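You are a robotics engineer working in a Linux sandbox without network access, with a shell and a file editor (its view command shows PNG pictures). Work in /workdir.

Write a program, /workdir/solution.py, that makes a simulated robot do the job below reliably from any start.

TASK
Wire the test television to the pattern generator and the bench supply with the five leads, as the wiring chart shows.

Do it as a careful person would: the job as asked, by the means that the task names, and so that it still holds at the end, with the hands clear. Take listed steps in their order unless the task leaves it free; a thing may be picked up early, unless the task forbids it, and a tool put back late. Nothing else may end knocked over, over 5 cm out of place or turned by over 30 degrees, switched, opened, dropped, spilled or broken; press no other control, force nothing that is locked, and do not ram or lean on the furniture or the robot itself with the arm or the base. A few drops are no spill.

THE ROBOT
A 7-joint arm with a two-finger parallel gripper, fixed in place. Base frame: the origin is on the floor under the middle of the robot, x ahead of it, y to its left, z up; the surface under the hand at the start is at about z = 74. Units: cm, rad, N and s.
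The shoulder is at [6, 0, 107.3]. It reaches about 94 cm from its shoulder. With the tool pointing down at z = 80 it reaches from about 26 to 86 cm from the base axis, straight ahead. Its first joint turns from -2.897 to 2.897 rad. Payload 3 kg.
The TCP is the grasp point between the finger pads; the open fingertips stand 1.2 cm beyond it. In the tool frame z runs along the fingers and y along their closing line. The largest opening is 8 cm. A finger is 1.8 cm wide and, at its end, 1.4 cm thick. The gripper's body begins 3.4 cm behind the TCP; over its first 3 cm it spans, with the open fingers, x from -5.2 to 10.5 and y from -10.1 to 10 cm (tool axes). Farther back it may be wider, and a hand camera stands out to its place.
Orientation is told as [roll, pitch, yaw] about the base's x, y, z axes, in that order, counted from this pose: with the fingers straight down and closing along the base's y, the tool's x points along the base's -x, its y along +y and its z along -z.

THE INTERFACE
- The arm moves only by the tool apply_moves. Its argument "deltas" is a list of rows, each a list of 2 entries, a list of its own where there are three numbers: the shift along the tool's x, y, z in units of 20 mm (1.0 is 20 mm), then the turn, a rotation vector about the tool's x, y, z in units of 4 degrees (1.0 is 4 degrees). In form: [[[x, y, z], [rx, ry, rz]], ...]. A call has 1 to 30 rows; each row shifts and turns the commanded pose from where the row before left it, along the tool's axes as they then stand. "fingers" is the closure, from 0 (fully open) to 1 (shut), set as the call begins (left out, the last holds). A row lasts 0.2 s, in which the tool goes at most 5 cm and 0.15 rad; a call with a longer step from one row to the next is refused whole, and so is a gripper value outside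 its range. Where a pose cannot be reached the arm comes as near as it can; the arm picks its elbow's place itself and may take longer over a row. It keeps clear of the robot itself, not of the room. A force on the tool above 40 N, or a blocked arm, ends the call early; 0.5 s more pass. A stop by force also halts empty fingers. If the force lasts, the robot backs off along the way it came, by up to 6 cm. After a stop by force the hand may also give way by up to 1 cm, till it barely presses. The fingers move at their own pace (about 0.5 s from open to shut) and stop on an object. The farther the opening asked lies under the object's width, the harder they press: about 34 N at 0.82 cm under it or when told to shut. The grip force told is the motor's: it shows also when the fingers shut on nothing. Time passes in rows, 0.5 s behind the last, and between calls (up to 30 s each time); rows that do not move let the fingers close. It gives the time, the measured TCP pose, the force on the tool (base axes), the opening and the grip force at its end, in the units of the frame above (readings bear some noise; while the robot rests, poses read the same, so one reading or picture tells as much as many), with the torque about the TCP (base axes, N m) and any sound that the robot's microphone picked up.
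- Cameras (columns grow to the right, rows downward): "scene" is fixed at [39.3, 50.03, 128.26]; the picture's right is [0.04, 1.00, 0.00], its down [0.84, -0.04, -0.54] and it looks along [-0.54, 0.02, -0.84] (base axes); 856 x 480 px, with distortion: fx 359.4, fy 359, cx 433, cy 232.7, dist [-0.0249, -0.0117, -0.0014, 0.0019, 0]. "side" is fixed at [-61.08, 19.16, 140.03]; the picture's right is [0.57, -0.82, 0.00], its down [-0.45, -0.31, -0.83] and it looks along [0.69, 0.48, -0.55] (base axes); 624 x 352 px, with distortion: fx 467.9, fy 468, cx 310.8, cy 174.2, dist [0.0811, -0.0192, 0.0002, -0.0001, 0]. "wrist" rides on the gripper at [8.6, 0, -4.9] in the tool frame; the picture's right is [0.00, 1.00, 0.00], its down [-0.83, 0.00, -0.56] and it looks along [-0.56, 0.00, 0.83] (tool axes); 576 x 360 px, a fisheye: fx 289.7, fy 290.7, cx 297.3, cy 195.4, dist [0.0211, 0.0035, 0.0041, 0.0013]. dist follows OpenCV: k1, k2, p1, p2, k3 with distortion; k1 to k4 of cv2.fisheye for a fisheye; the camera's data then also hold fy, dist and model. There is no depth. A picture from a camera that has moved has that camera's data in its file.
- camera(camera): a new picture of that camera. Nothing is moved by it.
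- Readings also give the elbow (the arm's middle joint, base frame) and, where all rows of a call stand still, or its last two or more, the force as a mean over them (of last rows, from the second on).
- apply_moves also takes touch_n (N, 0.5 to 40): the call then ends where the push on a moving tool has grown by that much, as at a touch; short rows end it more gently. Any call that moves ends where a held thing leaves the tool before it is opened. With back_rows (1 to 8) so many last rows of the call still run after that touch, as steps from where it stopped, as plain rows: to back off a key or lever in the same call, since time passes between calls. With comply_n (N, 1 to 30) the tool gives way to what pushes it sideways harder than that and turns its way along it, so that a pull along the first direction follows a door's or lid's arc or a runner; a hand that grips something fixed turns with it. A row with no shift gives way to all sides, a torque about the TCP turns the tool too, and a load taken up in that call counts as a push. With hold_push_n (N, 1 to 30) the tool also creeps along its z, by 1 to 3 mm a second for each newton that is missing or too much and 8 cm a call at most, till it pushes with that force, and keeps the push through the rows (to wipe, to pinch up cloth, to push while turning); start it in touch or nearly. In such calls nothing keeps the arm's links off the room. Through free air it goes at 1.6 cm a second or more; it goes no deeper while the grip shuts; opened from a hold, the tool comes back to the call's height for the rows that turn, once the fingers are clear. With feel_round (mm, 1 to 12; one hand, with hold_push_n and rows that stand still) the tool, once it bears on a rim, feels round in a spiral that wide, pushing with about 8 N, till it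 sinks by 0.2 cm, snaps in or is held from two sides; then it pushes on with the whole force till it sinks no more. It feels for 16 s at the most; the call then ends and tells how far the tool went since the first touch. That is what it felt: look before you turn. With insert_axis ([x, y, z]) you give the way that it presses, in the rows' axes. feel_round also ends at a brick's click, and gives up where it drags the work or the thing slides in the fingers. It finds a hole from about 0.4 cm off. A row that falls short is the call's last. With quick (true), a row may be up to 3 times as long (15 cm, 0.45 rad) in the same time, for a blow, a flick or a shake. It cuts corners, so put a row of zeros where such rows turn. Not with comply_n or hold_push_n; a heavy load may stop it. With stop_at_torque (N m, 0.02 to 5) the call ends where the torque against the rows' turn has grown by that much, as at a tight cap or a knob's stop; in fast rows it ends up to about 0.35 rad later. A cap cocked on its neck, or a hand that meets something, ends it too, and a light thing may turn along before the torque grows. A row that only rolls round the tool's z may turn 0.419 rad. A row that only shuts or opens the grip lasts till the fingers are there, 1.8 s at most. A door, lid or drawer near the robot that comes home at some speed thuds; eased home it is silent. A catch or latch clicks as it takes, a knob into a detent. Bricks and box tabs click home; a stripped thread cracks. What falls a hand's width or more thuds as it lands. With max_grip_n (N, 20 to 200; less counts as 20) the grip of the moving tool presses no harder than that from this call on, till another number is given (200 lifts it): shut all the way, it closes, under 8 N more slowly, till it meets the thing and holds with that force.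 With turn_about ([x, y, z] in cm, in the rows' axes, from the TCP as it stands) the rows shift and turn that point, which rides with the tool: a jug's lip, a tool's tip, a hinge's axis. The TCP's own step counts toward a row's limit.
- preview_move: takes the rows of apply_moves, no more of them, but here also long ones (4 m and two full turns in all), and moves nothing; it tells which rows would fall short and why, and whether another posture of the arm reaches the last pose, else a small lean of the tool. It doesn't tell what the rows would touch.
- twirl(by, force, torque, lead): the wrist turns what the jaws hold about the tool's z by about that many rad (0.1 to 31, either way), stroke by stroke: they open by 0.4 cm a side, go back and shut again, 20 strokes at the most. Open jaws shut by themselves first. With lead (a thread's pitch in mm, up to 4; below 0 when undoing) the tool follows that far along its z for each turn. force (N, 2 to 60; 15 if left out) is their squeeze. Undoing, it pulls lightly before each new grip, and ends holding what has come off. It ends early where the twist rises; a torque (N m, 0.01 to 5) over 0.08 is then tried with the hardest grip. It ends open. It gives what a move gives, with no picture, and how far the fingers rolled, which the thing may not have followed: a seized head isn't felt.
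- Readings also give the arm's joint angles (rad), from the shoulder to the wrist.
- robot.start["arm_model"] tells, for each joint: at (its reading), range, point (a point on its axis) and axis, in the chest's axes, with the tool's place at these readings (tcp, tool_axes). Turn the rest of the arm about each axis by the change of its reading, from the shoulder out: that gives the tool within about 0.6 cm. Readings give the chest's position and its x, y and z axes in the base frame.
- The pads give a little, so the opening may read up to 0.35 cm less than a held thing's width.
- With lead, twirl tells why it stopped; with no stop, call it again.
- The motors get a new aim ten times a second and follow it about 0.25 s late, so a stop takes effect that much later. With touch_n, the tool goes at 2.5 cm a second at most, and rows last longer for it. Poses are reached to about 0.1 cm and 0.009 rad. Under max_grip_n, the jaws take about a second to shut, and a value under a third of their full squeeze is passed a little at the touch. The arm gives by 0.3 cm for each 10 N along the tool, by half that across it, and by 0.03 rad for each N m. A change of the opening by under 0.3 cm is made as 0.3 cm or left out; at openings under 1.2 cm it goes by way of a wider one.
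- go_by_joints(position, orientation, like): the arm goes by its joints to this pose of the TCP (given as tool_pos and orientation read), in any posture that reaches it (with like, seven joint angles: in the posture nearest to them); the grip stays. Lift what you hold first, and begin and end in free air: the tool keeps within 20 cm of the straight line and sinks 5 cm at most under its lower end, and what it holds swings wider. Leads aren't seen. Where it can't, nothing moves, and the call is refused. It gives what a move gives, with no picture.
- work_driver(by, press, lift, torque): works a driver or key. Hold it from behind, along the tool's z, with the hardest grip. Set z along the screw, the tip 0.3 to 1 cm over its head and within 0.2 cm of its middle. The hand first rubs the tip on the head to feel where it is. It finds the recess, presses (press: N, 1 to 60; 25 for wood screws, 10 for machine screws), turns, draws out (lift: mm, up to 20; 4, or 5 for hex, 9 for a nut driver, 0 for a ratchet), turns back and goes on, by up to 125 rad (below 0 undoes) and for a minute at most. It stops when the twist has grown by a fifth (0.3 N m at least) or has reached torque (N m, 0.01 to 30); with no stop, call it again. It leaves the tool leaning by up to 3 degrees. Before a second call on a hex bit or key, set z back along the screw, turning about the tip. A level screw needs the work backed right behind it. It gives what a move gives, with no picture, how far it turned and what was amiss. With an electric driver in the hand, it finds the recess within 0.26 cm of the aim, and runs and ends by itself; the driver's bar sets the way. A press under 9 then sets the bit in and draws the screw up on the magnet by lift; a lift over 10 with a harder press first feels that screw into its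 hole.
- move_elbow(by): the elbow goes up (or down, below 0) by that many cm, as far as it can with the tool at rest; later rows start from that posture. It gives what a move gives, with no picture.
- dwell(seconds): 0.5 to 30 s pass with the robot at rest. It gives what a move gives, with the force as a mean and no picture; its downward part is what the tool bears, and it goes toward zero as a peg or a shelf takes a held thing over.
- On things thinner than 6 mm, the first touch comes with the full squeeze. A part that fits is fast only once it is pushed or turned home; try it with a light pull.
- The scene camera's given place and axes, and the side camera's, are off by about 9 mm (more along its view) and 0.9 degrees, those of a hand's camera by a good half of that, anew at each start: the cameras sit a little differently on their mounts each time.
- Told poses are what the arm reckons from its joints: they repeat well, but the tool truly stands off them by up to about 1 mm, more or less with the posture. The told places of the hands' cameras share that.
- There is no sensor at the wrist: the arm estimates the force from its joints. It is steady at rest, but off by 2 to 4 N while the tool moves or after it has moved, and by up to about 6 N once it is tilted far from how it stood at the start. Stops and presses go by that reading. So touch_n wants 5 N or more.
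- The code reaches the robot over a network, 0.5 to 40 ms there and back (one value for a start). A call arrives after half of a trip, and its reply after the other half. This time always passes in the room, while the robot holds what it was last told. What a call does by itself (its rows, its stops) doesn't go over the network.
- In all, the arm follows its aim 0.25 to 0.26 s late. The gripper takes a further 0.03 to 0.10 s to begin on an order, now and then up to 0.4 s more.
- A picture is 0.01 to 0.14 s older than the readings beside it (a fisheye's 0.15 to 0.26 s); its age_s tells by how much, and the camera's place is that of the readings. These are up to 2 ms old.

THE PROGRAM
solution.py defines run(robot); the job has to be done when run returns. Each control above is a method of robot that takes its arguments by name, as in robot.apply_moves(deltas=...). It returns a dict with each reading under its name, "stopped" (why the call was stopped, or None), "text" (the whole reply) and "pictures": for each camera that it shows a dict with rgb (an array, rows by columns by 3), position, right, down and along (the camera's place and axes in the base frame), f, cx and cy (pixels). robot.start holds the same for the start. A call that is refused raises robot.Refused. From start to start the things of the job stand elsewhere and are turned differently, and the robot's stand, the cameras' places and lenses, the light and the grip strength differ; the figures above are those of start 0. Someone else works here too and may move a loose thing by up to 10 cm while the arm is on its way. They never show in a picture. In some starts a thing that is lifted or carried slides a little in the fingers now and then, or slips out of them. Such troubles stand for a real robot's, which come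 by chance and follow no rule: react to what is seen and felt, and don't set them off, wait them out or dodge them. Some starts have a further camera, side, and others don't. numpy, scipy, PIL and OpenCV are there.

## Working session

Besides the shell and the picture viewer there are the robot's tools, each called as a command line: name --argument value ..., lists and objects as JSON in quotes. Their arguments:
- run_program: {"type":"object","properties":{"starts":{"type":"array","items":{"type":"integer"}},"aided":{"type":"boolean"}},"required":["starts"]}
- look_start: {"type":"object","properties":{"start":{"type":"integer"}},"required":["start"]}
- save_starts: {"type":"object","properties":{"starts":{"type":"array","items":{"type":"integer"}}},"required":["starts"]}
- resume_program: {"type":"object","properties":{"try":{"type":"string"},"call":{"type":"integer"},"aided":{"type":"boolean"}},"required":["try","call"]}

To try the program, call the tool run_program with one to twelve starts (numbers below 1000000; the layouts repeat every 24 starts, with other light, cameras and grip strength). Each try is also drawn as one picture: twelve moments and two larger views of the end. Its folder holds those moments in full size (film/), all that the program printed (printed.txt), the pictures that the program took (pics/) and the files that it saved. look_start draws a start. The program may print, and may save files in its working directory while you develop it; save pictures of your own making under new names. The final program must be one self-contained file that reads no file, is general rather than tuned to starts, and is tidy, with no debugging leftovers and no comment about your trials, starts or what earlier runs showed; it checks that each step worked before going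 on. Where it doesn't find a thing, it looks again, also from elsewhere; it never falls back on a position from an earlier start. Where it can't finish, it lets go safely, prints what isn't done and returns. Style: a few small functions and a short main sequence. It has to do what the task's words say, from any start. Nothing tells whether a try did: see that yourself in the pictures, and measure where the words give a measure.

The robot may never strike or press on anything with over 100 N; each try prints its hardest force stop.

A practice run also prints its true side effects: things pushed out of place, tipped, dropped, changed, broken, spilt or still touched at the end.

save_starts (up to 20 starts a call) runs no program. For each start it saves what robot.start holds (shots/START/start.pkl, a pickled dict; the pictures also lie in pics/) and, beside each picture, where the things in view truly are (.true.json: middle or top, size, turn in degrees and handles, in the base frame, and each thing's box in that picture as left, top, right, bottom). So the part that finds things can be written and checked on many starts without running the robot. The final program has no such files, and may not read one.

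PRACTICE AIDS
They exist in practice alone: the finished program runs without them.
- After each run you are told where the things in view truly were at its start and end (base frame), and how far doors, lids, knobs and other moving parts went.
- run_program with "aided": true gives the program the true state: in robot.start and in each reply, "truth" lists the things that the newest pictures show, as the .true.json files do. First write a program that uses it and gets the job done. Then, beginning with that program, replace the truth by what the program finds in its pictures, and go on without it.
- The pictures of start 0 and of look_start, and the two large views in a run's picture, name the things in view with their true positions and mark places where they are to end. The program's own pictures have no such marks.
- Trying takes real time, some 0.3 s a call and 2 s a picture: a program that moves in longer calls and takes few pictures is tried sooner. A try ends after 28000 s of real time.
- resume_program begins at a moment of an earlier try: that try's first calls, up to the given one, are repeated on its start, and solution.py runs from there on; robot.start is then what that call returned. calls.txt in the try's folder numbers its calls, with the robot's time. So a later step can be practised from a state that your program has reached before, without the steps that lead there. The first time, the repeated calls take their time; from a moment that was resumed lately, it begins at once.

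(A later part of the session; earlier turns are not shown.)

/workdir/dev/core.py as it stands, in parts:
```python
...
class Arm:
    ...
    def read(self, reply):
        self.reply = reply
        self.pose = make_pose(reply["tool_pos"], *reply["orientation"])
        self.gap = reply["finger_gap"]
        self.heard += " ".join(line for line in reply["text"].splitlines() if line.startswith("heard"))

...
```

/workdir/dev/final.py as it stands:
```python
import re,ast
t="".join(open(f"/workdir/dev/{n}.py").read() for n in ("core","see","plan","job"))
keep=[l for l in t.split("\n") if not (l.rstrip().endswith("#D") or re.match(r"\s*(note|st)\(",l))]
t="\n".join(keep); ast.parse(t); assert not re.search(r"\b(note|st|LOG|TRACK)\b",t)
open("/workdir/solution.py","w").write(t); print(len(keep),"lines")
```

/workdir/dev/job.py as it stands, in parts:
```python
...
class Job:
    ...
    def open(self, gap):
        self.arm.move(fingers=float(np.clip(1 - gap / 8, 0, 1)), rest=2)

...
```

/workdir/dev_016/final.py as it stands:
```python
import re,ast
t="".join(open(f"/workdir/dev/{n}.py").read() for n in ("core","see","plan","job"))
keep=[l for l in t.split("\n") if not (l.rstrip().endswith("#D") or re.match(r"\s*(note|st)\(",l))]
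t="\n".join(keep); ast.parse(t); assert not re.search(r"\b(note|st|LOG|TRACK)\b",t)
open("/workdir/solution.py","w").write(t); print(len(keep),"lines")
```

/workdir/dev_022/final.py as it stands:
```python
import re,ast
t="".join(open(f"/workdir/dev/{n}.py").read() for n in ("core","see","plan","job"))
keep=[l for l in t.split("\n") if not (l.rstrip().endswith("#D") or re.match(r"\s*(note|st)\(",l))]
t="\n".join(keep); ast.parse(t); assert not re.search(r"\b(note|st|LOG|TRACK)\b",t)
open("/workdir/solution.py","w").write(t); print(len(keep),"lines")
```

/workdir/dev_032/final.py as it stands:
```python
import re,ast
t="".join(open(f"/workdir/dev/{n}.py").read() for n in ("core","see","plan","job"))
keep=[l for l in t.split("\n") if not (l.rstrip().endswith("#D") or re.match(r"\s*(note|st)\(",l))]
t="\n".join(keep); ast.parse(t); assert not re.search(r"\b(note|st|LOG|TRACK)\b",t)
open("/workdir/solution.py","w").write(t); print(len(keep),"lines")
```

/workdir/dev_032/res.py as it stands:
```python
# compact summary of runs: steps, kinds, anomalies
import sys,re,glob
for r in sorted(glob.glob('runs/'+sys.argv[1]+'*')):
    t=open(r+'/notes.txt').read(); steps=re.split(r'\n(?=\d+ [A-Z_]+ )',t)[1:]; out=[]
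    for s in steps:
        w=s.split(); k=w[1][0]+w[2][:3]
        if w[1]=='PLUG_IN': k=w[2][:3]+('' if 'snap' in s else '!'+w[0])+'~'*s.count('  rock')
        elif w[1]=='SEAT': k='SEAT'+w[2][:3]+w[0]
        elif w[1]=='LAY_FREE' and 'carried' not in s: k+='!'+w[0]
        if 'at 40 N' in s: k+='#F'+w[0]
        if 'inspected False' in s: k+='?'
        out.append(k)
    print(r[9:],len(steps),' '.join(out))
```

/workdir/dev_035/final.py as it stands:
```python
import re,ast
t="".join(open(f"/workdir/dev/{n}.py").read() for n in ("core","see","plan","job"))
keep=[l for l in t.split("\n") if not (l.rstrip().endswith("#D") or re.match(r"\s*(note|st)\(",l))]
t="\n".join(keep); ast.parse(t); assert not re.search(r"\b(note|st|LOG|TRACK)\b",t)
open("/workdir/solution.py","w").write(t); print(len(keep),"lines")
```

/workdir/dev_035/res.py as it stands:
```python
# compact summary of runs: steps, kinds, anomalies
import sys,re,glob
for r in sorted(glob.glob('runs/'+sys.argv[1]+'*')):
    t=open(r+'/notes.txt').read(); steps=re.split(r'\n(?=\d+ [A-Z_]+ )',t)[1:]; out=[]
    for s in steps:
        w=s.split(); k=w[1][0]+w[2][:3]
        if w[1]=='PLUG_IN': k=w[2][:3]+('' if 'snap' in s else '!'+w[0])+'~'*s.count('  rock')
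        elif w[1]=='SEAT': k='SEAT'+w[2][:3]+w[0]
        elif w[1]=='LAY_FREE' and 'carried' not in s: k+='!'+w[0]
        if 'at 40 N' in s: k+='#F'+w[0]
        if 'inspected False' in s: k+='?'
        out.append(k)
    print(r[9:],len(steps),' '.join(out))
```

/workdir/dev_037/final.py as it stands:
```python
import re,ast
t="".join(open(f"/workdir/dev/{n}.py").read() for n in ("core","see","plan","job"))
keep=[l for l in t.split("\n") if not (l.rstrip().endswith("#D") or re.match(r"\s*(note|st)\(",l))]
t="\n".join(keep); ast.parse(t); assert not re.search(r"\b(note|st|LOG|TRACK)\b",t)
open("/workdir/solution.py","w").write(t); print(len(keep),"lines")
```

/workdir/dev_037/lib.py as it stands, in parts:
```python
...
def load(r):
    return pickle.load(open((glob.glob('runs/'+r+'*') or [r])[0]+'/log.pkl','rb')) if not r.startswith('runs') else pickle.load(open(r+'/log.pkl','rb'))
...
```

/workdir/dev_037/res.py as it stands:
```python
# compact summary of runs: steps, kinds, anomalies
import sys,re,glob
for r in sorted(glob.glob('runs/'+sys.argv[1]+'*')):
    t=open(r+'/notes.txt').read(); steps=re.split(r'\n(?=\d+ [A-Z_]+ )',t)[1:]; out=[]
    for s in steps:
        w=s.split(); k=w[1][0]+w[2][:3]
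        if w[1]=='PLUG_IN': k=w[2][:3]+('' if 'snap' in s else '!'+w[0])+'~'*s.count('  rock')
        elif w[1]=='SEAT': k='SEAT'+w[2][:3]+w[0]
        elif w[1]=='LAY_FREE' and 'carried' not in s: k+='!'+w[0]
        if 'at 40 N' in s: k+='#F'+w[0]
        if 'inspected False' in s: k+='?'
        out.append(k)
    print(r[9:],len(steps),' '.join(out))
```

run_program --starts '[120,121,122,123,124,125,126,127,128,129,130,131]'

```text
start 120: the program ran to its end; ended at 710 s after 428 calls; force stops 1, the hardest at 40 N; side effects: none; picture: runs/038_start120/film.png
truly, at the start (base frame, cm): blue power lead middle [5.8, 61.7, 74.3]; blue power plug middle [-19.6, 63.2, 74.6], turned 87.0 degrees; blue power plug middle [31.3, 60.5, 74.6], turned -93.0 degrees; black digital lead middle [6.8, 68.3, 74.3]; black digital plug middle [-18.6, 67.3, 74.6], turned 92.0 degrees; black digital plug middle [32.2, 69.3, 74.6], turned -88.0 degrees; yellow video lead middle [12.3, 51.9, 74.3]; yellow video plug middle [-13.3, 51.8, 74.6], turned 89.0 degrees; yellow video plug middle [38.0, 51.9, 74.6], turned -90.0 degrees; white audio lead middle [17.3, 65.4, 74.3]; white audio plug middle [-8.3, 66.0, 74.6], turned 89.0 degrees; white audio plug middle [43.0, 65.0, 74.6], turned -91.0 degrees; red audio lead middle [12.7, 51.4, 74.4]; red audio plug middle [-12.4, 56.8, 74.6], turned 83.0 degrees; red audio plug middle [37.7, 45.4, 74.6], turned -103.0 degrees
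truly, at the end (base frame, cm): blue power lead middle [1.8, 61.1, 76.1]; blue power plug middle [-14.3, 71.7, 78.5], turned 0.0 degrees; blue power plug middle [16.4, 71.7, 78.5], turned 0.0 degrees; black digital lead middle [7.9, 60.9, 76.1]; black digital plug middle [-6.9, 71.6, 78.6], turned -1.0 degrees; black digital plug middle [23.8, 71.6, 78.5], turned 0.0 degrees; yellow video lead middle [14.4, 60.2, 76.1]; yellow video plug middle [0.5, 71.9, 78.5], turned 0.0 degrees; yellow video plug middle [27.5, 71.9, 78.5], turned 0.0 degrees; white audio lead middle [18.8, 61.4, 75.9]; white audio plug middle [4.2, 71.9, 78.5], turned -180.0 degrees; white audio plug middle [31.2, 71.9, 78.5], turned -180.0 degrees; red audio lead middle [18.6, 60.8, 76.2]; red audio plug middle [7.9, 71.9, 78.5], turned 0.0 degrees; red audio plug middle [34.9, 71.9, 78.5], turned 0.0 degrees
steps 20

start 121: the program ran to its end; ended at 718 s after 416 calls; force stops 0; side effects: none; picture: runs/038_start121/film.png
truly, at the start (base frame, cm): blue power lead middle [51.6, 37.3, 74.3]; blue power plug middle [32.6, 54.2, 74.6], turned 48.0 degrees; blue power plug middle [70.7, 20.5, 74.6], turned -132.0 degrees; black digital lead middle [66.6, 37.2, 74.3]; black digital plug middle [50.1, 56.3, 74.6], turned 41.0 degrees; black digital plug middle [82.7, 17.7, 74.6], turned -140.0 degrees; yellow video lead middle [44.4, 25.7, 74.3]; yellow video plug middle [31.9, 46.4, 74.6], turned 38.0 degrees; yellow video plug middle [62.3, 8.7, 74.6], turned -135.0 degrees; white audio lead middle [69.9, 34.4, 74.3]; white audio plug middle [49.9, 50.1, 74.6], turned 46.0 degrees; white audio plug middle [89.6, 18.3, 74.6], turned -128.0 degrees; red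 audio lead middle [47.5, 30.5, 74.4]; red audio plug middle [26.6, 45.0, 74.6], turned 49.0 degrees; red audio plug middle [68.1, 15.7, 74.6], turned -125.0 degrees
truly, at the end (base frame, cm): blue power lead middle [51.1, 42.3, 75.9]; blue power plug middle [47.6, 60.8, 78.5], turned -45.0 degrees; blue power plug middle [69.4, 39.1, 78.5], turned -45.0 degrees; black digital lead middle [56.5, 37.1, 75.9]; black digital plug middle [52.9, 55.5, 78.5], turned -45.0 degrees; black digital plug middle [74.6, 33.8, 78.5], turned -45.0 degrees; yellow video lead middle [59.0, 32.8, 76.2]; yellow video plug middle [58.3, 50.5, 78.5], turned -45.0 degrees; yellow video plug middle [77.4, 31.4, 78.5], turned -45.0 degrees; white audio lead middle [61.9, 29.8, 76.1]; white audio plug middle [60.9, 47.9, 78.5], turned 135.0 degrees; white audio plug middle [80.0, 28.8, 78.5], turned 135.0 degrees; red audio lead middle [64.2, 28.0, 76.1]; red audio plug middle [63.5, 45.3, 78.5], turned -45.0 degrees; red audio plug middle [82.6, 26.1, 78.5], turned -45.0 degrees
steps 20

start 122: the program ran to its end; ended at 691 s after 401 calls; force stops 0; side effects: none; picture: runs/038_start122/film.png
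truly, at the start (base frame, cm): blue power lead middle [51.9, 39.8, 74.3]; blue power plug middle [33.2, 57.1, 74.6], turned 47.0 degrees; blue power plug middle [70.7, 22.6, 74.6], turned -133.0 degrees; black digital lead middle [60.6, 41.9, 74.3]; black digital plug middle [42.6, 59.8, 74.6], turned 45.0 degrees; black digital plug middle [78.7, 24.0, 74.6], turned -135.0 degrees; yellow video lead middle [42.3, 38.2, 74.4]; yellow video plug middle [22.5, 54.1, 74.6], turned 58.0 degrees; yellow video plug middle [58.7, 18.7, 74.6], turned -138.0 degrees; white audio lead middle [64.7, 33.2, 74.3]; white audio plug middle [47.1, 52.0, 74.6], turned 43.0 degrees; white audio plug middle [82.4, 14.6, 74.6], turned -137.0 degrees; red audio lead middle [47.4, 31.0, 74.3]; red audio plug middle [40.6, 53.7, 74.6], turned -12.0 degrees; red audio plug middle [63.7, 11.7, 74.6], turned -137.0 degrees; white spacer middle [25.9, 58.5, 74.6], turned 135.0 degrees
truly, at the end (base frame, cm): blue power lead middle [51.1, 42.3, 76.0]; blue power plug middle [47.6, 60.8, 78.5], turned -45.0 degrees; blue power plug middle [69.4, 39.1, 78.5], turned -45.0 degrees; black digital lead middle [56.5, 36.8, 76.1]; black digital plug middle [52.9, 55.5, 78.6], turned -44.0 degrees; black digital plug middle [74.5, 33.8, 78.5], turned -45.0 degrees; yellow video lead middle [58.9, 33.2, 76.1]; yellow video plug middle [58.3, 50.5, 78.5], turned -45.0 degrees; yellow video plug middle [77.4, 31.4, 78.5], turned -45.0 degrees; white audio lead middle [61.9, 31.9, 75.8]; white audio plug middle [60.9, 47.9, 78.5], turned -45.0 degrees; white audio plug middle [80.0, 28.8, 78.5], turned -44.0 degrees; red audio lead middle [64.1, 28.7, 75.9]; red audio plug middle [63.5, 45.3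, 78.5], turned -46.0 degrees; red audio plug middle [82.6, 26.2, 78.5], turned -45.0 degrees
steps 20

start 123: the program ran to its end; ended at 528 s after 318 calls; force stops 0; side effects: none; picture: runs/038_start123/film.png
truly, at the start (base frame, cm): blue power lead middle [52.2, 38.7, 74.3]; blue power plug middle [33.1, 55.0, 74.6], turned 43.0 degrees; blue power plug middle [71.2, 22.1, 74.6], turned -137.0 degrees; black digital lead middle [65.2, 39.8, 74.3]; black digital plug middle [47.1, 57.6, 74.6], turned 45.0 degrees; black digital plug middle [83.3, 21.9, 74.6], turned -135.0 degrees; yellow video lead middle [40.0, 34.5, 74.3]; yellow video plug middle [22.8, 53.6, 74.6], turned 42.0 degrees; yellow video plug middle [57.1, 15.3, 74.6], turned -138.0 degrees; white audio lead middle [62.8, 34.4, 74.3]; white audio plug middle [44.7, 52.6, 74.6], turned 45.0 degrees; white audio plug middle [81.1, 16.3, 74.6], turned -135.0 degrees; red audio lead middle [51.8, 39.8, 74.4]; red audio plug middle [36.0, 60.0, 74.6], turned 45.0 degrees; red audio plug middle [66.4, 18.8, 74.6], turned -140.0 degrees; white spacer middle [25.9, 58.5, 74.6], turned 135.0 degrees
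truly, at the end (base frame, cm): blue power lead middle [52.0, 42.2, 76.0]; blue power plug middle [47.6, 60.8, 78.5], turned -45.0 degrees; blue power plug middle [69.3, 39.1, 78.5], turned -46.0 degrees; black digital lead middle [57.2, 36.8, 75.8]; black digital plug middle [52.8, 55.5, 78.5], turned -45.0 degrees; black digital plug middle [74.5, 33.8, 78.5], turned -45.0 degrees; yellow video lead middle [58.9, 33.0, 76.1]; yellow video plug middle [58.3, 50.5, 78.5], turned -45.0 degrees; yellow video plug middle [77.4, 31.4, 78.5], turned -45.0 degrees; white audio lead middle [62.6, 31.7, 75.8]; white audio plug middle [60.9, 47.9, 78.5], turned -45.0 degrees; white audio plug middle [80.0, 28.8, 78.5], turned -45.0 degrees; red audio lead middle [63.5, 30.4, 75.9]; red audio plug middle [63.5, 45.3, 78.5], turned -45.0 degrees; red audio plug middle [82.6, 26.2, 78.5], turned -45.0 degrees
steps 15

start 124: the program ran to its end; ended at 531 s after 331 calls; force stops 0; side effects: none; picture: runs/038_start124/film.png
truly, at the start (base frame, cm): blue power lead middle [11.2, 60.4, 74.3]; blue power plug middle [-14.3, 60.5, 74.7], turned 90.0 degrees; blue power plug middle [36.7, 60.8, 74.7], turned -90.0 degrees; black digital lead middle [6.7, 65.5, 74.3]; black digital plug middle [-18.1, 66.6, 74.6], turned 98.0 degrees; black digital plug middle [30.3, 69.2, 74.6], turned -61.0 degrees; yellow video lead middle [4.1, 51.0, 74.3]; yellow video plug middle [-20.9, 55.7, 74.6], turned 88.0 degrees; yellow video plug middle [29.3, 46.6, 74.6], turned -101.0 degrees; white audio lead middle [18.7, 60.2, 74.6]; white audio plug middle [-4.9, 63.9, 74.7], turned -126.0 degrees; white audio plug middle [43.3, 64.8, 74.6], turned 97.0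 degrees; red audio lead middle [5.9, 54.4, 74.4]; red audio plug middle [-19.4, 51.1, 74.6], turned 94.0 degrees; red audio plug middle [31.2, 56.6, 74.6], turned -84.0 degrees
truly, at the end (base frame, cm): blue power lead middle [1.4, 61.0, 76.2]; blue power plug middle [-14.3, 71.7, 78.5], turned 0.0 degrees; blue power plug middle [16.4, 71.6, 78.5], turned -1.0 degrees; black digital lead middle [8.6, 60.8, 75.9]; black digital plug middle [-6.9, 71.6, 78.5], turned 0.0 degrees; black digital plug middle [23.8, 71.6, 78.5], turned -1.0 degrees; yellow video lead middle [13.6, 59.9, 76.3]; yellow video plug middle [0.5, 71.9, 78.5], turned 0.0 degrees; yellow video plug middle [27.5, 71.9, 78.5], turned 0.0 degrees; white audio lead middle [17.9, 59.9, 76.5]; white audio plug middle [4.2, 71.9, 78.5], turned 180.0 degrees; white audio plug middle [31.2, 71.9, 78.5], turned -180.0 degrees; red audio lead middle [19.7, 60.5, 76.1]; red audio plug middle [7.9, 71.9, 78.5], turned 0.0 degrees; red audio plug middle [34.9, 71.9, 78.5], turned 0.0 degrees
steps 16

start 125: the program ran to its end; ended at 616 s after 355 calls; force stops 0; side effects: none; picture: runs/038_start125/film.png
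truly, at the start (base frame, cm): blue power lead middle [60.5, -16.2, 74.3]; blue power plug middle [60.4, 9.3, 74.6], turned 0.0 degrees; blue power plug middle [60.8, -41.7, 74.6], turned -180.0 degrees; black digital lead middle [68.3, -14.3, 74.3]; black digital plug middle [69.1, 11.1, 74.6], turned -1.0 degrees; black digital plug middle [66.0, -39.7, 74.7], turned 169.0 degrees; yellow video lead middle [50.1, -7.3, 74.3]; yellow video plug middle [49.4, 18.4, 74.6], turned 1.0 degrees; yellow video plug middle [50.8, -33.0, 74.6], turned -179.0 degrees; white audio lead middle [66.0, -24.2, 74.3]; white audio plug middle [63.8, 1.3, 74.6], turned -1.0 degrees; white audio plug middle [71.9, -49.2, 74.6], turned -169.0 degrees; red audio lead middle [55.6, -15.3, 74.3]; red audio plug middle [57.1, 10.4, 74.6], turned -3.0 degrees; red audio plug middle [54.3, -40.9, 74.6], turned 177.0 degrees; white spacer middle [54.7, 23.1, 74.6], turned 90.0 degrees
truly, at the end (base frame, cm): blue power lead middle [61.2, -6.9, 76.2]; blue power plug middle [71.7, 9.4, 78.5], turned -90.0 degrees; blue power plug middle [71.7, -21.4, 78.5], turned -89.0 degrees; black digital lead middle [61.3, -14.1, 75.8]; black digital plug middle [71.6, 1.9, 78.5], turned -90.0 degrees; black digital plug middle [71.6, -28.8, 78.4], turned -90.0 degrees; yellow video lead middle [60.2, -18.5, 76.0]; yellow video plug middle [71.9, -5.5, 78.5], turned -90.0 degrees; yellow video plug middle [71.9, -32.5, 78.5], turned -90.0 degrees; white audio lead middle [60.9, -21.6, 75.9]; white audio plug middle [71.9, -9.2, 78.5], turned -90.0 degrees; white audio plug middle [71.9, -36.2, 78.5], turned -90.0 degrees; red audio lead middle [60.2, -25.7, 76.1]; red audio plug middle [71.9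, -12.9, 78.5], turned -90.0 degrees; red audio plug middle [71.9, -39.9, 78.5], turned -90.0 degrees
steps 17

start 126: the program ran to its end; ended at 535 s after 318 calls; force stops 0; side effects: none; picture: runs/038_start126/film.png
truly, at the start (base frame, cm): blue power lead middle [52.3, 36.5, 74.3]; blue power plug middle [34.7, 54.9, 74.6], turned 44.0 degrees; blue power plug middle [70.1, 18.3, 74.6], turned -136.0 degrees; black digital lead middle [60.3, 40.7, 74.3]; black digital plug middle [41.1, 57.2, 74.6], turned 46.0 degrees; black digital plug middle [79.0, 23.5, 74.6], turned -137.0 degrees; yellow video lead middle [41.4, 32.3, 74.3]; yellow video plug middle [23.0, 50.2, 74.6], turned 46.0 degrees; yellow video plug middle [59.9, 14.4, 74.6], turned -134.0 degrees; white audio lead middle [64.5, 34.0, 74.3]; white audio plug middle [49.3, 53.6, 74.7], turned 19.0 degrees; white audio plug middle [82.4, 15.8, 74.6], turned -140.0 degrees; red audio lead middle [53.0, 26.8, 74.3]; red audio plug middle [32.6, 42.4, 74.6], turned 53.0 degrees; red audio plug middle [73.6, 11.4, 74.6], turned -127.0 degrees
truly, at the end (base frame, cm): blue power lead middle [51.0, 42.3, 75.9]; blue power plug middle [47.6, 60.8, 78.5], turned -45.0 degrees; blue power plug middle [69.3, 39.1, 78.4], turned -46.0 degrees; black digital lead middle [56.8, 37.1, 75.9]; black digital plug middle [52.8, 55.6, 78.5], turned -45.0 degrees; black digital plug middle [74.6, 33.8, 78.5], turned -45.0 degrees; yellow video lead middle [59.0, 33.2, 76.0]; yellow video plug middle [58.3, 50.5, 78.5], turned -45.0 degrees; yellow video plug middle [77.3, 31.4, 78.5], turned -45.0 degrees; white audio lead middle [62.6, 31.8, 76.2]; white audio plug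 middle [60.9, 47.9, 78.5], turned 135.0 degrees; white audio plug middle [80.0, 28.8, 78.5], turned 135.0 degrees; red audio lead middle [64.2, 28.1, 76.1]; red audio plug middle [63.5, 45.2, 78.5], turned -45.0 degrees; red audio plug middle [82.6, 26.2, 78.5], turned -45.0 degrees
steps 15

start 127: the program ran to its end; ended at 614 s after 350 calls; force stops 0; side effects: none; picture: runs/038_start127/film.png
truly, at the start (base frame, cm): blue power lead middle [57.4, -7.6, 74.3]; blue power plug middle [57.1, 17.9, 74.6], turned 1.0 degrees; blue power plug middle [57.8, -33.0, 74.6], turned -179.0 degrees; black digital lead middle [68.8, -17.7, 74.3]; black digital plug middle [69.9, 7.7, 74.6], turned -3.0 degrees; black digital plug middle [67.7, -43.2, 74.6], turned 177.0 degrees; yellow video lead middle [50.0, -13.7, 74.3]; yellow video plug middle [51.8, 11.9, 74.6], turned -4.0 degrees; yellow video plug middle [48.2, -39.3, 74.6], turned 176.0 degrees; white audio lead middle [64.2, -18.2, 74.3]; white audio plug middle [64.3, 7.5, 74.6], turned 0.0 degrees; white audio plug middle [64.3, -43.9, 74.6], turned 180.0 degrees; red audio lead middle [56.3, -19.9, 74.5]; red audio plug middle [44.1, 1.3, 74.7], turned 57.0 degrees; red audio plug middle [59.9, -44.9, 74.6], turned -176.0 degrees
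truly, at the end (base frame, cm): blue power lead middle [61.3, -6.3, 75.8]; blue power plug middle [71.7, 9.3, 78.5], turned -90.0 degrees; blue power plug middle [71.6, -21.4, 78.6], turned -91.0 degrees; black digital lead middle [62.3, -14.0, 75.9]; black digital plug middle [71.6, 1.9, 78.5], turned -90.0 degrees; black digital plug middle [71.6, -28.8, 78.6], turned -90.0 degrees; yellow video lead middle [60.0, -18.6, 76.1]; yellow video plug middle [71.9, -5.5, 78.5], turned -90.0 degrees; yellow video plug middle [71.9, -32.5, 78.5], turned -90.0 degrees; white audio lead middle [59.9, -22.5, 76.2]; white audio plug middle [71.9, -9.2, 78.5], turned 90.0 degrees; white audio plug middle [71.9, -36.2, 78.5], turned 90.0 degrees; red audio lead middle [61.2, -24.3, 76.0]; red audio plug middle [71.9, -12.9, 78.5], turned -90.0 degrees; red audio plug middle [71.9, -39.9, 78.5], turned -90.0 degrees
steps 16

start 128: the program ran to its end; ended at 520 s after 318 calls; force stops 0; side effects: none; picture: runs/038_start128/film.png
truly, at the start (base frame, cm): blue power lead middle [59.5, -0.5, 74.3]; blue power plug middle [61.1, 24.9, 74.6], turned -3.0 degrees; blue power plug middle [58.1, -25.9, 74.6], turned 177.0 degrees; black digital lead middle [65.6, -7.2, 74.3]; black digital plug middle [64.1, 17.9, 74.6], turned -6.0 degrees; black digital plug middle [67.6, -32.4, 74.6], turned -175.0 degrees; yellow video lead middle [50.4, 5.5, 74.3]; yellow video plug middle [51.2, 31.1, 74.6], turned -2.0 degrees; yellow video plug middle [49.7, -20.2, 74.7], turned 178.0 degrees; white audio lead middle [65.8, 3.0, 74.4]; white audio plug middle [68.2, 28.0, 74.6], turned 5.0 degrees; white audio plug middle [64.7, -21.3, 74.6], turned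 -160.0 degrees; red audio lead middle [50.9, -4.3, 74.3]; red audio plug middle [55.0, 21.1, 74.6], turned -9.0 degrees; red audio plug middle [47.2, -29.7, 74.6], turned 172.0 degrees; white spacer middle [54.7, 33.1, 74.6], turned 90.0 degrees
truly, at the end (base frame, cm): blue power lead middle [61.0, 3.6, 76.3]; blue power plug middle [71.7, 19.3, 78.5], turned -90.0 degrees; blue power plug middle [71.7, -11.4, 78.5], turned -90.0 degrees; black digital lead middle [63.4, -4.6, 75.5]; black digital plug middle [71.6, 11.9, 78.5], turned -90.0 degrees; black digital plug middle [71.6, -18.8, 78.5], turned -90.0 degrees; yellow video lead middle [61.1, -6.3, 76.2]; yellow video plug middle [71.9, 4.5, 78.5], turned -90.0 degrees; yellow video plug middle [71.9, -22.5, 78.5], turned -90.0 degrees; white audio lead middle [62.0, -9.8, 75.9]; white audio plug middle [71.9, 0.8, 78.5], turned -90.0 degrees; white audio plug middle [71.9, -26.2, 78.5], turned 90.0 degrees; red audio lead middle [62.9, -18.1, 76.6]; red audio plug middle [71.9, -2.9, 78.5], turned -90.0 degrees; red audio plug middle [71.9, -29.9, 78.5], turned -90.0 degrees
steps 15

start 129: the program ran to its end; ended at 680 s after 404 calls; force stops 0; side effects: none; picture: runs/038_start129/film.png
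truly, at the start (base frame, cm): blue power lead middle [59.9, -17.9, 74.3]; blue power plug middle [60.5, 7.5, 74.6], turned -1.0 degrees; blue power plug middle [59.6, -43.4, 74.6], turned 179.0 degrees; black digital lead middle [67.0, -15.3, 74.3]; black digital plug middle [64.9, 10.1, 74.6], turned 4.0 degrees; black digital plug middle [68.8, -40.7, 74.6], turned -176.0 degrees; yellow video lead middle [49.1, -7.7, 74.3]; yellow video plug middle [51.8, 17.9, 74.6], turned -6.0 degrees; yellow video plug middle [46.4, -33.2, 74.6], turned 174.0 degrees; white audio lead middle [65.6, -25.7, 74.3]; white audio plug middle [63.9, -0.1, 74.6], turned 5.0 degrees; white audio plug middle [67.9, -51.3, 74.6], turned -176.0 degrees; red audio lead middle [53.6, -15.6, 74.3]; red audio plug middle [53.8, 10.1, 74.6], turned 0.0 degrees; red audio plug middle [53.7, -41.3, 74.6], turned 180.0 degrees; white spacer middle [54.7, 23.1, 74.6], turned 90.0 degrees
truly, at the end (base frame, cm): blue power lead middle [61.2, -6.5, 76.1]; blue power plug middle [71.7, 9.4, 78.5], turned -90.0 degrees; blue power plug middle [71.7, -21.4, 78.5], turned -90.0 degrees; black digital lead middle [61.3, -13.1, 75.6]; black digital plug middle [71.6, 1.9, 78.5], turned -90.0 degrees; black digital plug middle [71.6, -28.8, 78.4], turned -90.0 degrees; yellow video lead middle [60.3, -20.9, 76.2]; yellow video plug middle [71.9, -5.5, 78.5], turned -90.0 degrees; yellow video plug middle [71.9, -32.5, 78.5], turned -90.0 degrees; white audio lead middle [61.4, -21.7, 76.2]; white audio plug middle [71.9, -9.2, 78.5], turned 90.0 degrees; white audio plug middle [71.9, -36.2, 78.5], turned 90.0 degrees; red audio lead middle [60.3, -24.9, 76.4]; red audio plug middle [71.9,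 -12.9, 78.5], turned -90.0 degrees; red audio plug middle [71.9, -39.9, 78.5], turned -90.0 degrees
steps 20

start 130: the program ran to its end; ended at 715 s after 405 calls; force stops 0; side effects: none; picture: runs/038_start130/film.png
truly, at the start (base frame, cm): blue power lead middle [54.9, 40.2, 74.3]; blue power plug middle [37.3, 58.6, 74.6], turned 44.0 degrees; blue power plug middle [72.7, 22.0, 74.6], turned -136.0 degrees; black digital lead middle [60.5, 45.7, 74.3]; black digital plug middle [42.7, 63.8, 74.6], turned 45.0 degrees; black digital plug middle [78.5, 27.6, 74.6], turned -135.0 degrees; yellow video lead middle [47.5, 35.4, 74.3]; yellow video plug middle [30.1, 54.3, 74.6], turned 42.0 degrees; yellow video plug middle [65.0, 16.5, 74.6], turned -137.0 degrees; white audio lead middle [67.5, 33.0, 74.3]; white audio plug middle [48.6, 50.4, 74.6], turned 48.0 degrees; white audio plug middle [86.7, 15.9, 74.6], turned -132.0 degrees; red audio lead middle [56.1, 31.5, 74.3]; red audio plug middle [41.5, 51.9, 74.6], turned 21.0 degrees; red audio plug middle [74.8, 14.1, 74.6], turned -131.0 degrees
truly, at the end (base frame, cm): blue power lead middle [52.9, 41.5, 76.2]; blue power plug middle [47.6, 60.8, 78.5], turned -46.0 degrees; blue power plug middle [69.3, 39.1, 78.5], turned -45.0 degrees; black digital lead middle [55.8, 39.1, 75.9]; black digital plug middle [52.8, 55.6, 78.5], turned -46.0 degrees; black digital plug middle [74.6, 33.8, 78.5], turned -45.0 degrees; yellow video lead middle [59.3, 33.3, 75.9]; yellow video plug middle [58.3, 50.5, 78.5], turned -44.0 degrees; yellow video plug middle [77.4, 31.4, 78.5], turned -45.0 degrees; white audio lead middle [62.9, 30.5, 75.7]; white audio plug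 middle [60.9, 47.9, 78.5], turned -45.0 degrees; white audio plug middle [80.0, 28.8, 78.5], turned -45.0 degrees; red audio lead middle [63.8, 29.4, 76.1]; red audio plug middle [63.5, 45.3, 78.5], turned -45.0 degrees; red audio plug middle [82.6, 26.2, 78.5], turned -45.0 degrees
steps 21

start 131: the program ran to its end; ended at 741 s after 432 calls; force stops 0; side effects: none; picture: runs/038_start131/film.png
truly, at the start (base frame, cm): blue power lead middle [44.7, 45.0, 74.3]; blue power plug middle [27.0, 63.4, 74.6], turned 44.0 degrees; blue power plug middle [62.5, 26.9, 74.6], turned -136.0 degrees; black digital lead middle [52.2, 52.0, 74.3]; black digital plug middle [34.3, 70.1, 74.6], turned 45.0 degrees; black digital plug middle [70.1, 34.0, 74.6], turned -135.0 degrees; yellow video lead middle [35.5, 40.2, 74.3]; yellow video plug middle [19.7, 59.2, 74.6], turned 27.0 degrees; yellow video plug middle [54.0, 23.3, 74.6], turned -144.0 degrees; white audio lead middle [64.1, 44.0, 74.3]; white audio plug middle [45.1, 61.3, 74.6], turned 48.0 degrees; white audio plug middle [82.8, 26.4, 74.6], turned -135.0 degrees; red audio lead middle [40.7, 33.2, 74.4]; red audio plug middle [28.1, 55.4, 74.6], turned 27.0 degrees; red audio plug middle [57.1, 13.7, 74.6], turned -144.0 degrees
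truly, at the end (base frame, cm): blue power lead middle [44.3, 49.1, 75.9]; blue power plug middle [40.5, 67.9, 78.4], turned -45.0 degrees; blue power plug middle [62.3, 46.2, 78.5], turned -45.0 degrees; black digital lead middle [49.2, 43.9, 76.4]; black digital plug middle [45.8, 62.6, 78.5], turned -45.0 degrees; black digital plug middle [67.5, 40.9, 78.6], turned -45.0 degrees; yellow video lead middle [51.9, 40.2, 76.0]; yellow video plug middle [51.2, 57.6, 78.5], turned -45.0 degrees; yellow video plug middle [70.3, 38.5, 78.5], turned -45.0 degrees; white audio lead middle [55.0, 37.1, 75.9]; white audio plug middle [53.8, 54.9, 78.5], turned -45.0 degrees; white audio plug middle [72.9, 35.9, 78.5], turned -45.0 degrees; red audio lead middle [57.3, 34.6, 76.1]; red audio plug middle [56.4, 52.3, 78.5], turned -45.0 degrees; red audio plug middle [75.5, 33.2, 78.5], turned -45.0 degrees
steps 22
```

```bash
cd /workdir && rm -rf dev_038 && cp -r dev dev_038 && python dev/res.py 038 | cut -c1-230; python dev/final.py
```

```text
start120 20 Rwhi Rwhi Rbla Rbla Lwhi Lblu Rbla whi~ yel red Rbla blu bla Rbla bla blu red whi SEATblu79? yel
start121 20 Rbla Rwhi Lbla Rwhi Lwhi Rbla red whi Rbla Lwhi bla bla yel blu Lwhi SEATblu61? blu whi red yel
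start122 20 Rwhi Rbla Rbla Lred Lwhi Lblu!23 Lwhi Lyel Lyel Rbla yel whi bla blu whi red yel red!64~ bla blu
start123 15 Lwhi Rbla Lwhi Rbla red bla whi Rbla bla yel blu blu red whi yel
start124 16 Rbla Rbla red whi yel Rbla Lwhi blu bla Lblu yel Rbla bla blu red whi
start125 17 Rbla Lblu Rwhi Rbla Rwhi blu yel yel whi~ red whi bla~ red Lblu Rbla bla blu
start126 15 Rwhi Rwhi Rbla blu yel red yel whi Lwhi Lblu bla whi red bla blu
start127 16 Lred Rwhi Lwhi Rbla Lwhi Rbla whi red bla yel blu bla blu yel red whi
start128 15 Rbla Rwhi Rbla Lblu Rwhi blu whi red whi bla yel bla blu red yel
start129 20 Rwhi Rwhi Rbla blu red yel Rbla Lwhi Lblu whi Rbla Rbla bla blu Rbla whi Lred bla~~ yel red
start130 21 Rwhi Rwhi Rbla Lblu Rbla yel~~ red Lwhi blu bla!37 Rbla bla!42 Lbla whi blu bla Lbla whi yel red bla
start131 22 Rbla Rbla Rbla Rbla Rwhi Rwhi Lblu Lbla Lbla Rwhi Rwhi whi yel bla Lwhi blu whi red yel red blu bla
1127 lines
```

View /workdir/runs/038_start128/film.png

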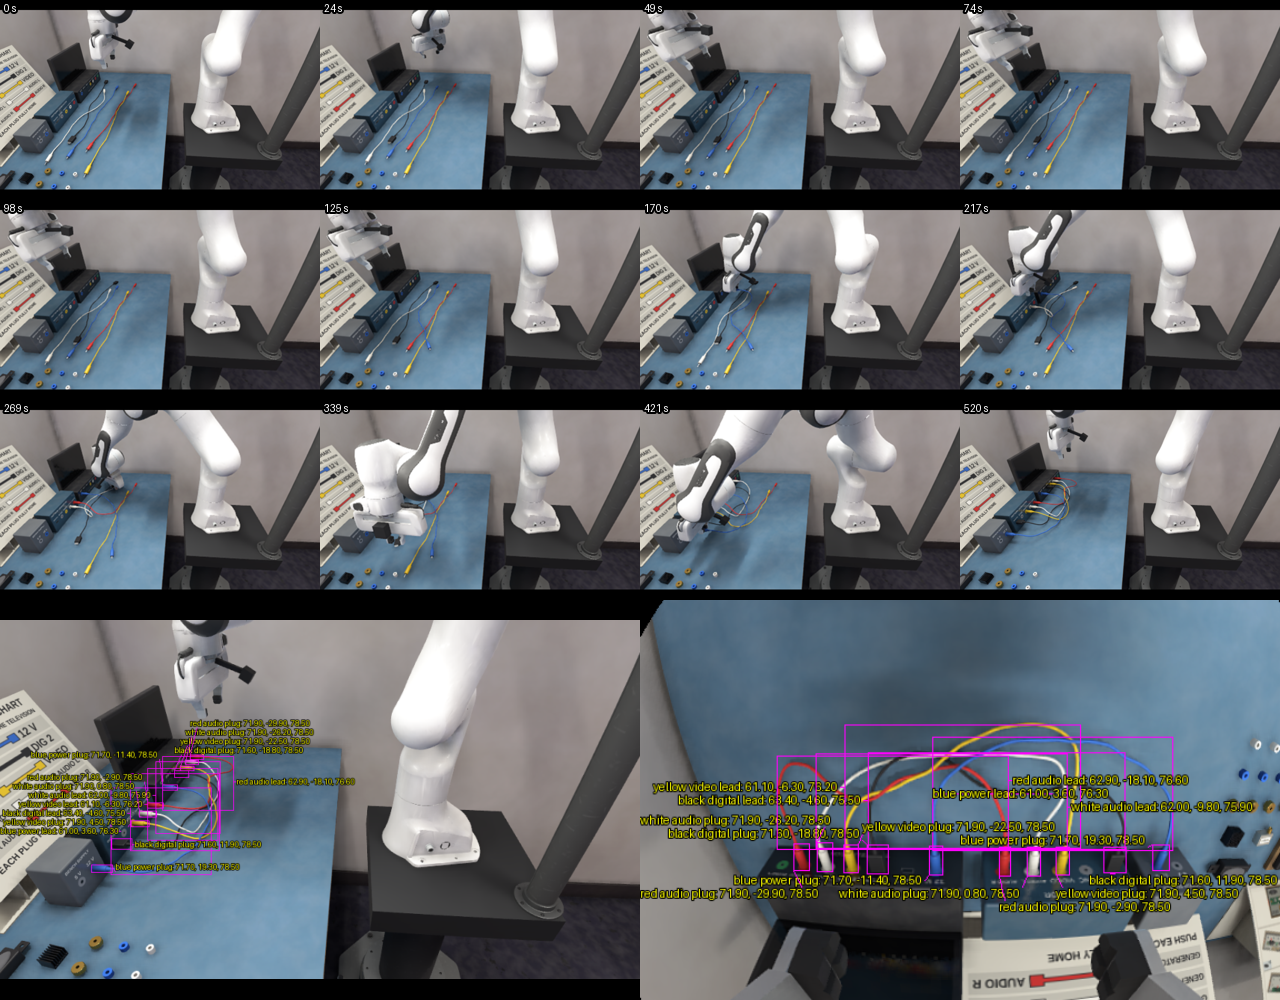

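```bash
cd /workdir && ls -t v | head -30; ls shots | head -30
```

```text
m.png
close_r.pkl
close.pkl
t13b.pkl
t13.pkl
side_16.png
side_8.png
side_0.png
scene_18.png
scene_12.png
scene_6.png
scene_0.png
0
1
10
11
12
13
14
15
16
17
18
19
2
20
21
22
23
3
4
5
6
7
8
9
```

```bash
cd /workdir && python - <<'EOF'
exec(open('dev/lib.py').read())
L=pickle.load(open('runs/038_start128/log.pkl','rb'))
ims=[cv2.resize(L[i]['pic']['rgb'][::-1,::-1,::-1],None,fx=1.2,fy=1.2,interpolation=cv2.INTER_CUBIC) for i in (0,1,3,4)]
cv2.imwrite('v/chart_check.png',np.vstack([np.hstack(ims[:2]),np.hstack(ims[2:])]))
EOF
```

```text
(no output)
```

View /workdir/v/chart_check.png

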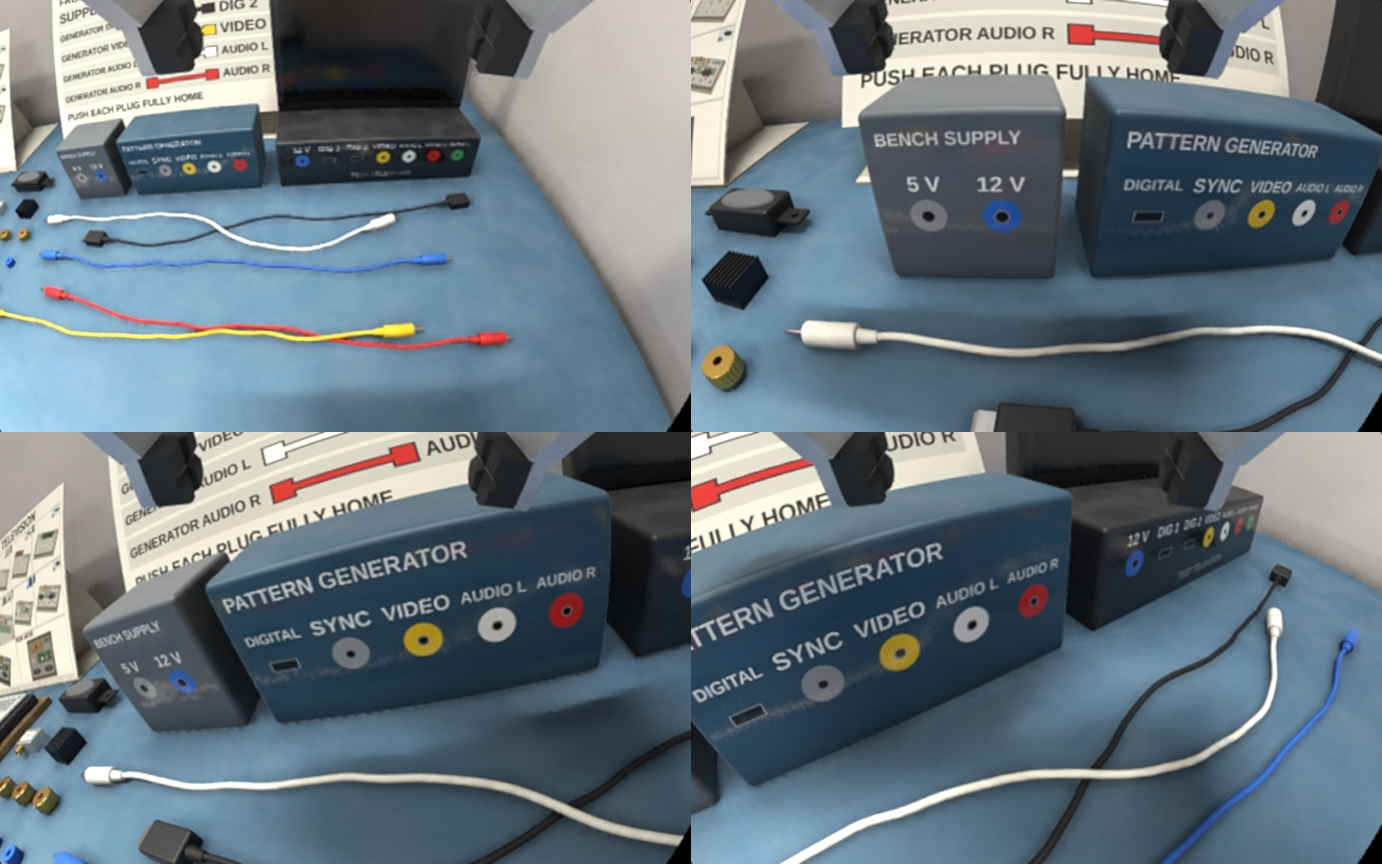

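```bash
cd /workdir && python dev/final.py && grep -nE "open\(|pickle|print\(|#D|truth|start [0-9]|TODO" solution.py; tail -62 solution.py; cp solution.py v/final_039.py
```

```text
1127 lines
868:    def open(self, gap):
909:            self.open(WIDTH[level.lead] - 0.15)
914:            self.open(grip.opening)
948:        self.open(self.arm.gap + 1.2)
999:        self.open(self.arm.gap + 0.9)
1015:        self.open(3.2)
1101:        print("Not done: the steps ran out before every plug was seen to be home.")
1111:                print(f"Not done: the {lead} lead is not plugged into the {box}.")
1118:        print("Not done: the sockets were not found, so no lead is plugged in.")
1124:        print("Stopped, as a move was refused:", reason)
        for lead, sockets in CHART.items():
            out = {s: plug_in_socket(self.bench, views, lead, self.bench.mouth(s) + 1j * HOME) for s in sockets}
            counted, self.empty[lead] = self.empty[lead], [s for s in sockets if out[s] is None]
            as_counted &= counted == self.empty[lead]
            for socket in sockets:
                allowed = min(0.45, 0.11 + 0.15 * self.tried.count(("seat", socket)))
                if out[socket] is not None and (socket in counted or out[socket] > allowed):
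                    self.seat(lead, socket, out[socket])
                    as_counted = False
        return as_counted

    def all_in(self):
        return not any(self.empty.values())

    def do_next_step(self):
        """Looks at the mat and does the most promising step; False if there is none."""
        for attempt in range(5):
            self.look_down(self.repeats() + attempt)
            in_doubt = any(("plug_in", s) in self.tried for lead in self.plan.miscounted for s in CHART[lead])
            if in_doubt and attempt == 0 and not self.inspect():
                return True
            step = self.plan.choose()
            if step:
                self.tried.append((step.action, self.plan.socket_for(step.plug)))
                getattr(self, step.action)(step.plug, step.grip)
                return True
        return False

    def wire(self):
        """Goes on till a look at the sockets shows every plug home, or nothing is left to try."""
        for _ in range(MOST_STEPS):
            if self.all_in():
                if self.inspect():
                    return
            elif not self.do_next_step():
                return
        print("Not done: the steps ran out before every plug was seen to be home.")

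    def finish(self):
        """Lays down what is still held, takes the hand clear and tells what is not done."""
        if self.arm.reply["finger_force"] > 10 and self.arm.gap > 0.1:
            self.withdraw(Grip(self.here().real + 22j, CARRY, FACING, GRIP_TILT, 0))
        self.rise(14)
        self.go(-8 + 20j, 30, rest=2, fingers=0.0)
        for lead, sockets in self.empty.items():
            for box, _ in sockets:
                print(f"Not done: the {lead} lead is not plugged into the {box}.")


def run(robot):
    arm = Arm(robot)
    bench = survey(arm)
    if bench is None:
        print("Not done: the sockets were not found, so no lead is plugged in.")
        return
    job = Job(arm, bench)
    try:
        job.wire()
    except robot.Refused as reason:
        print("Stopped, as a move was refused:", reason)
        arm.aim = arm.pose
    job.finish()
```

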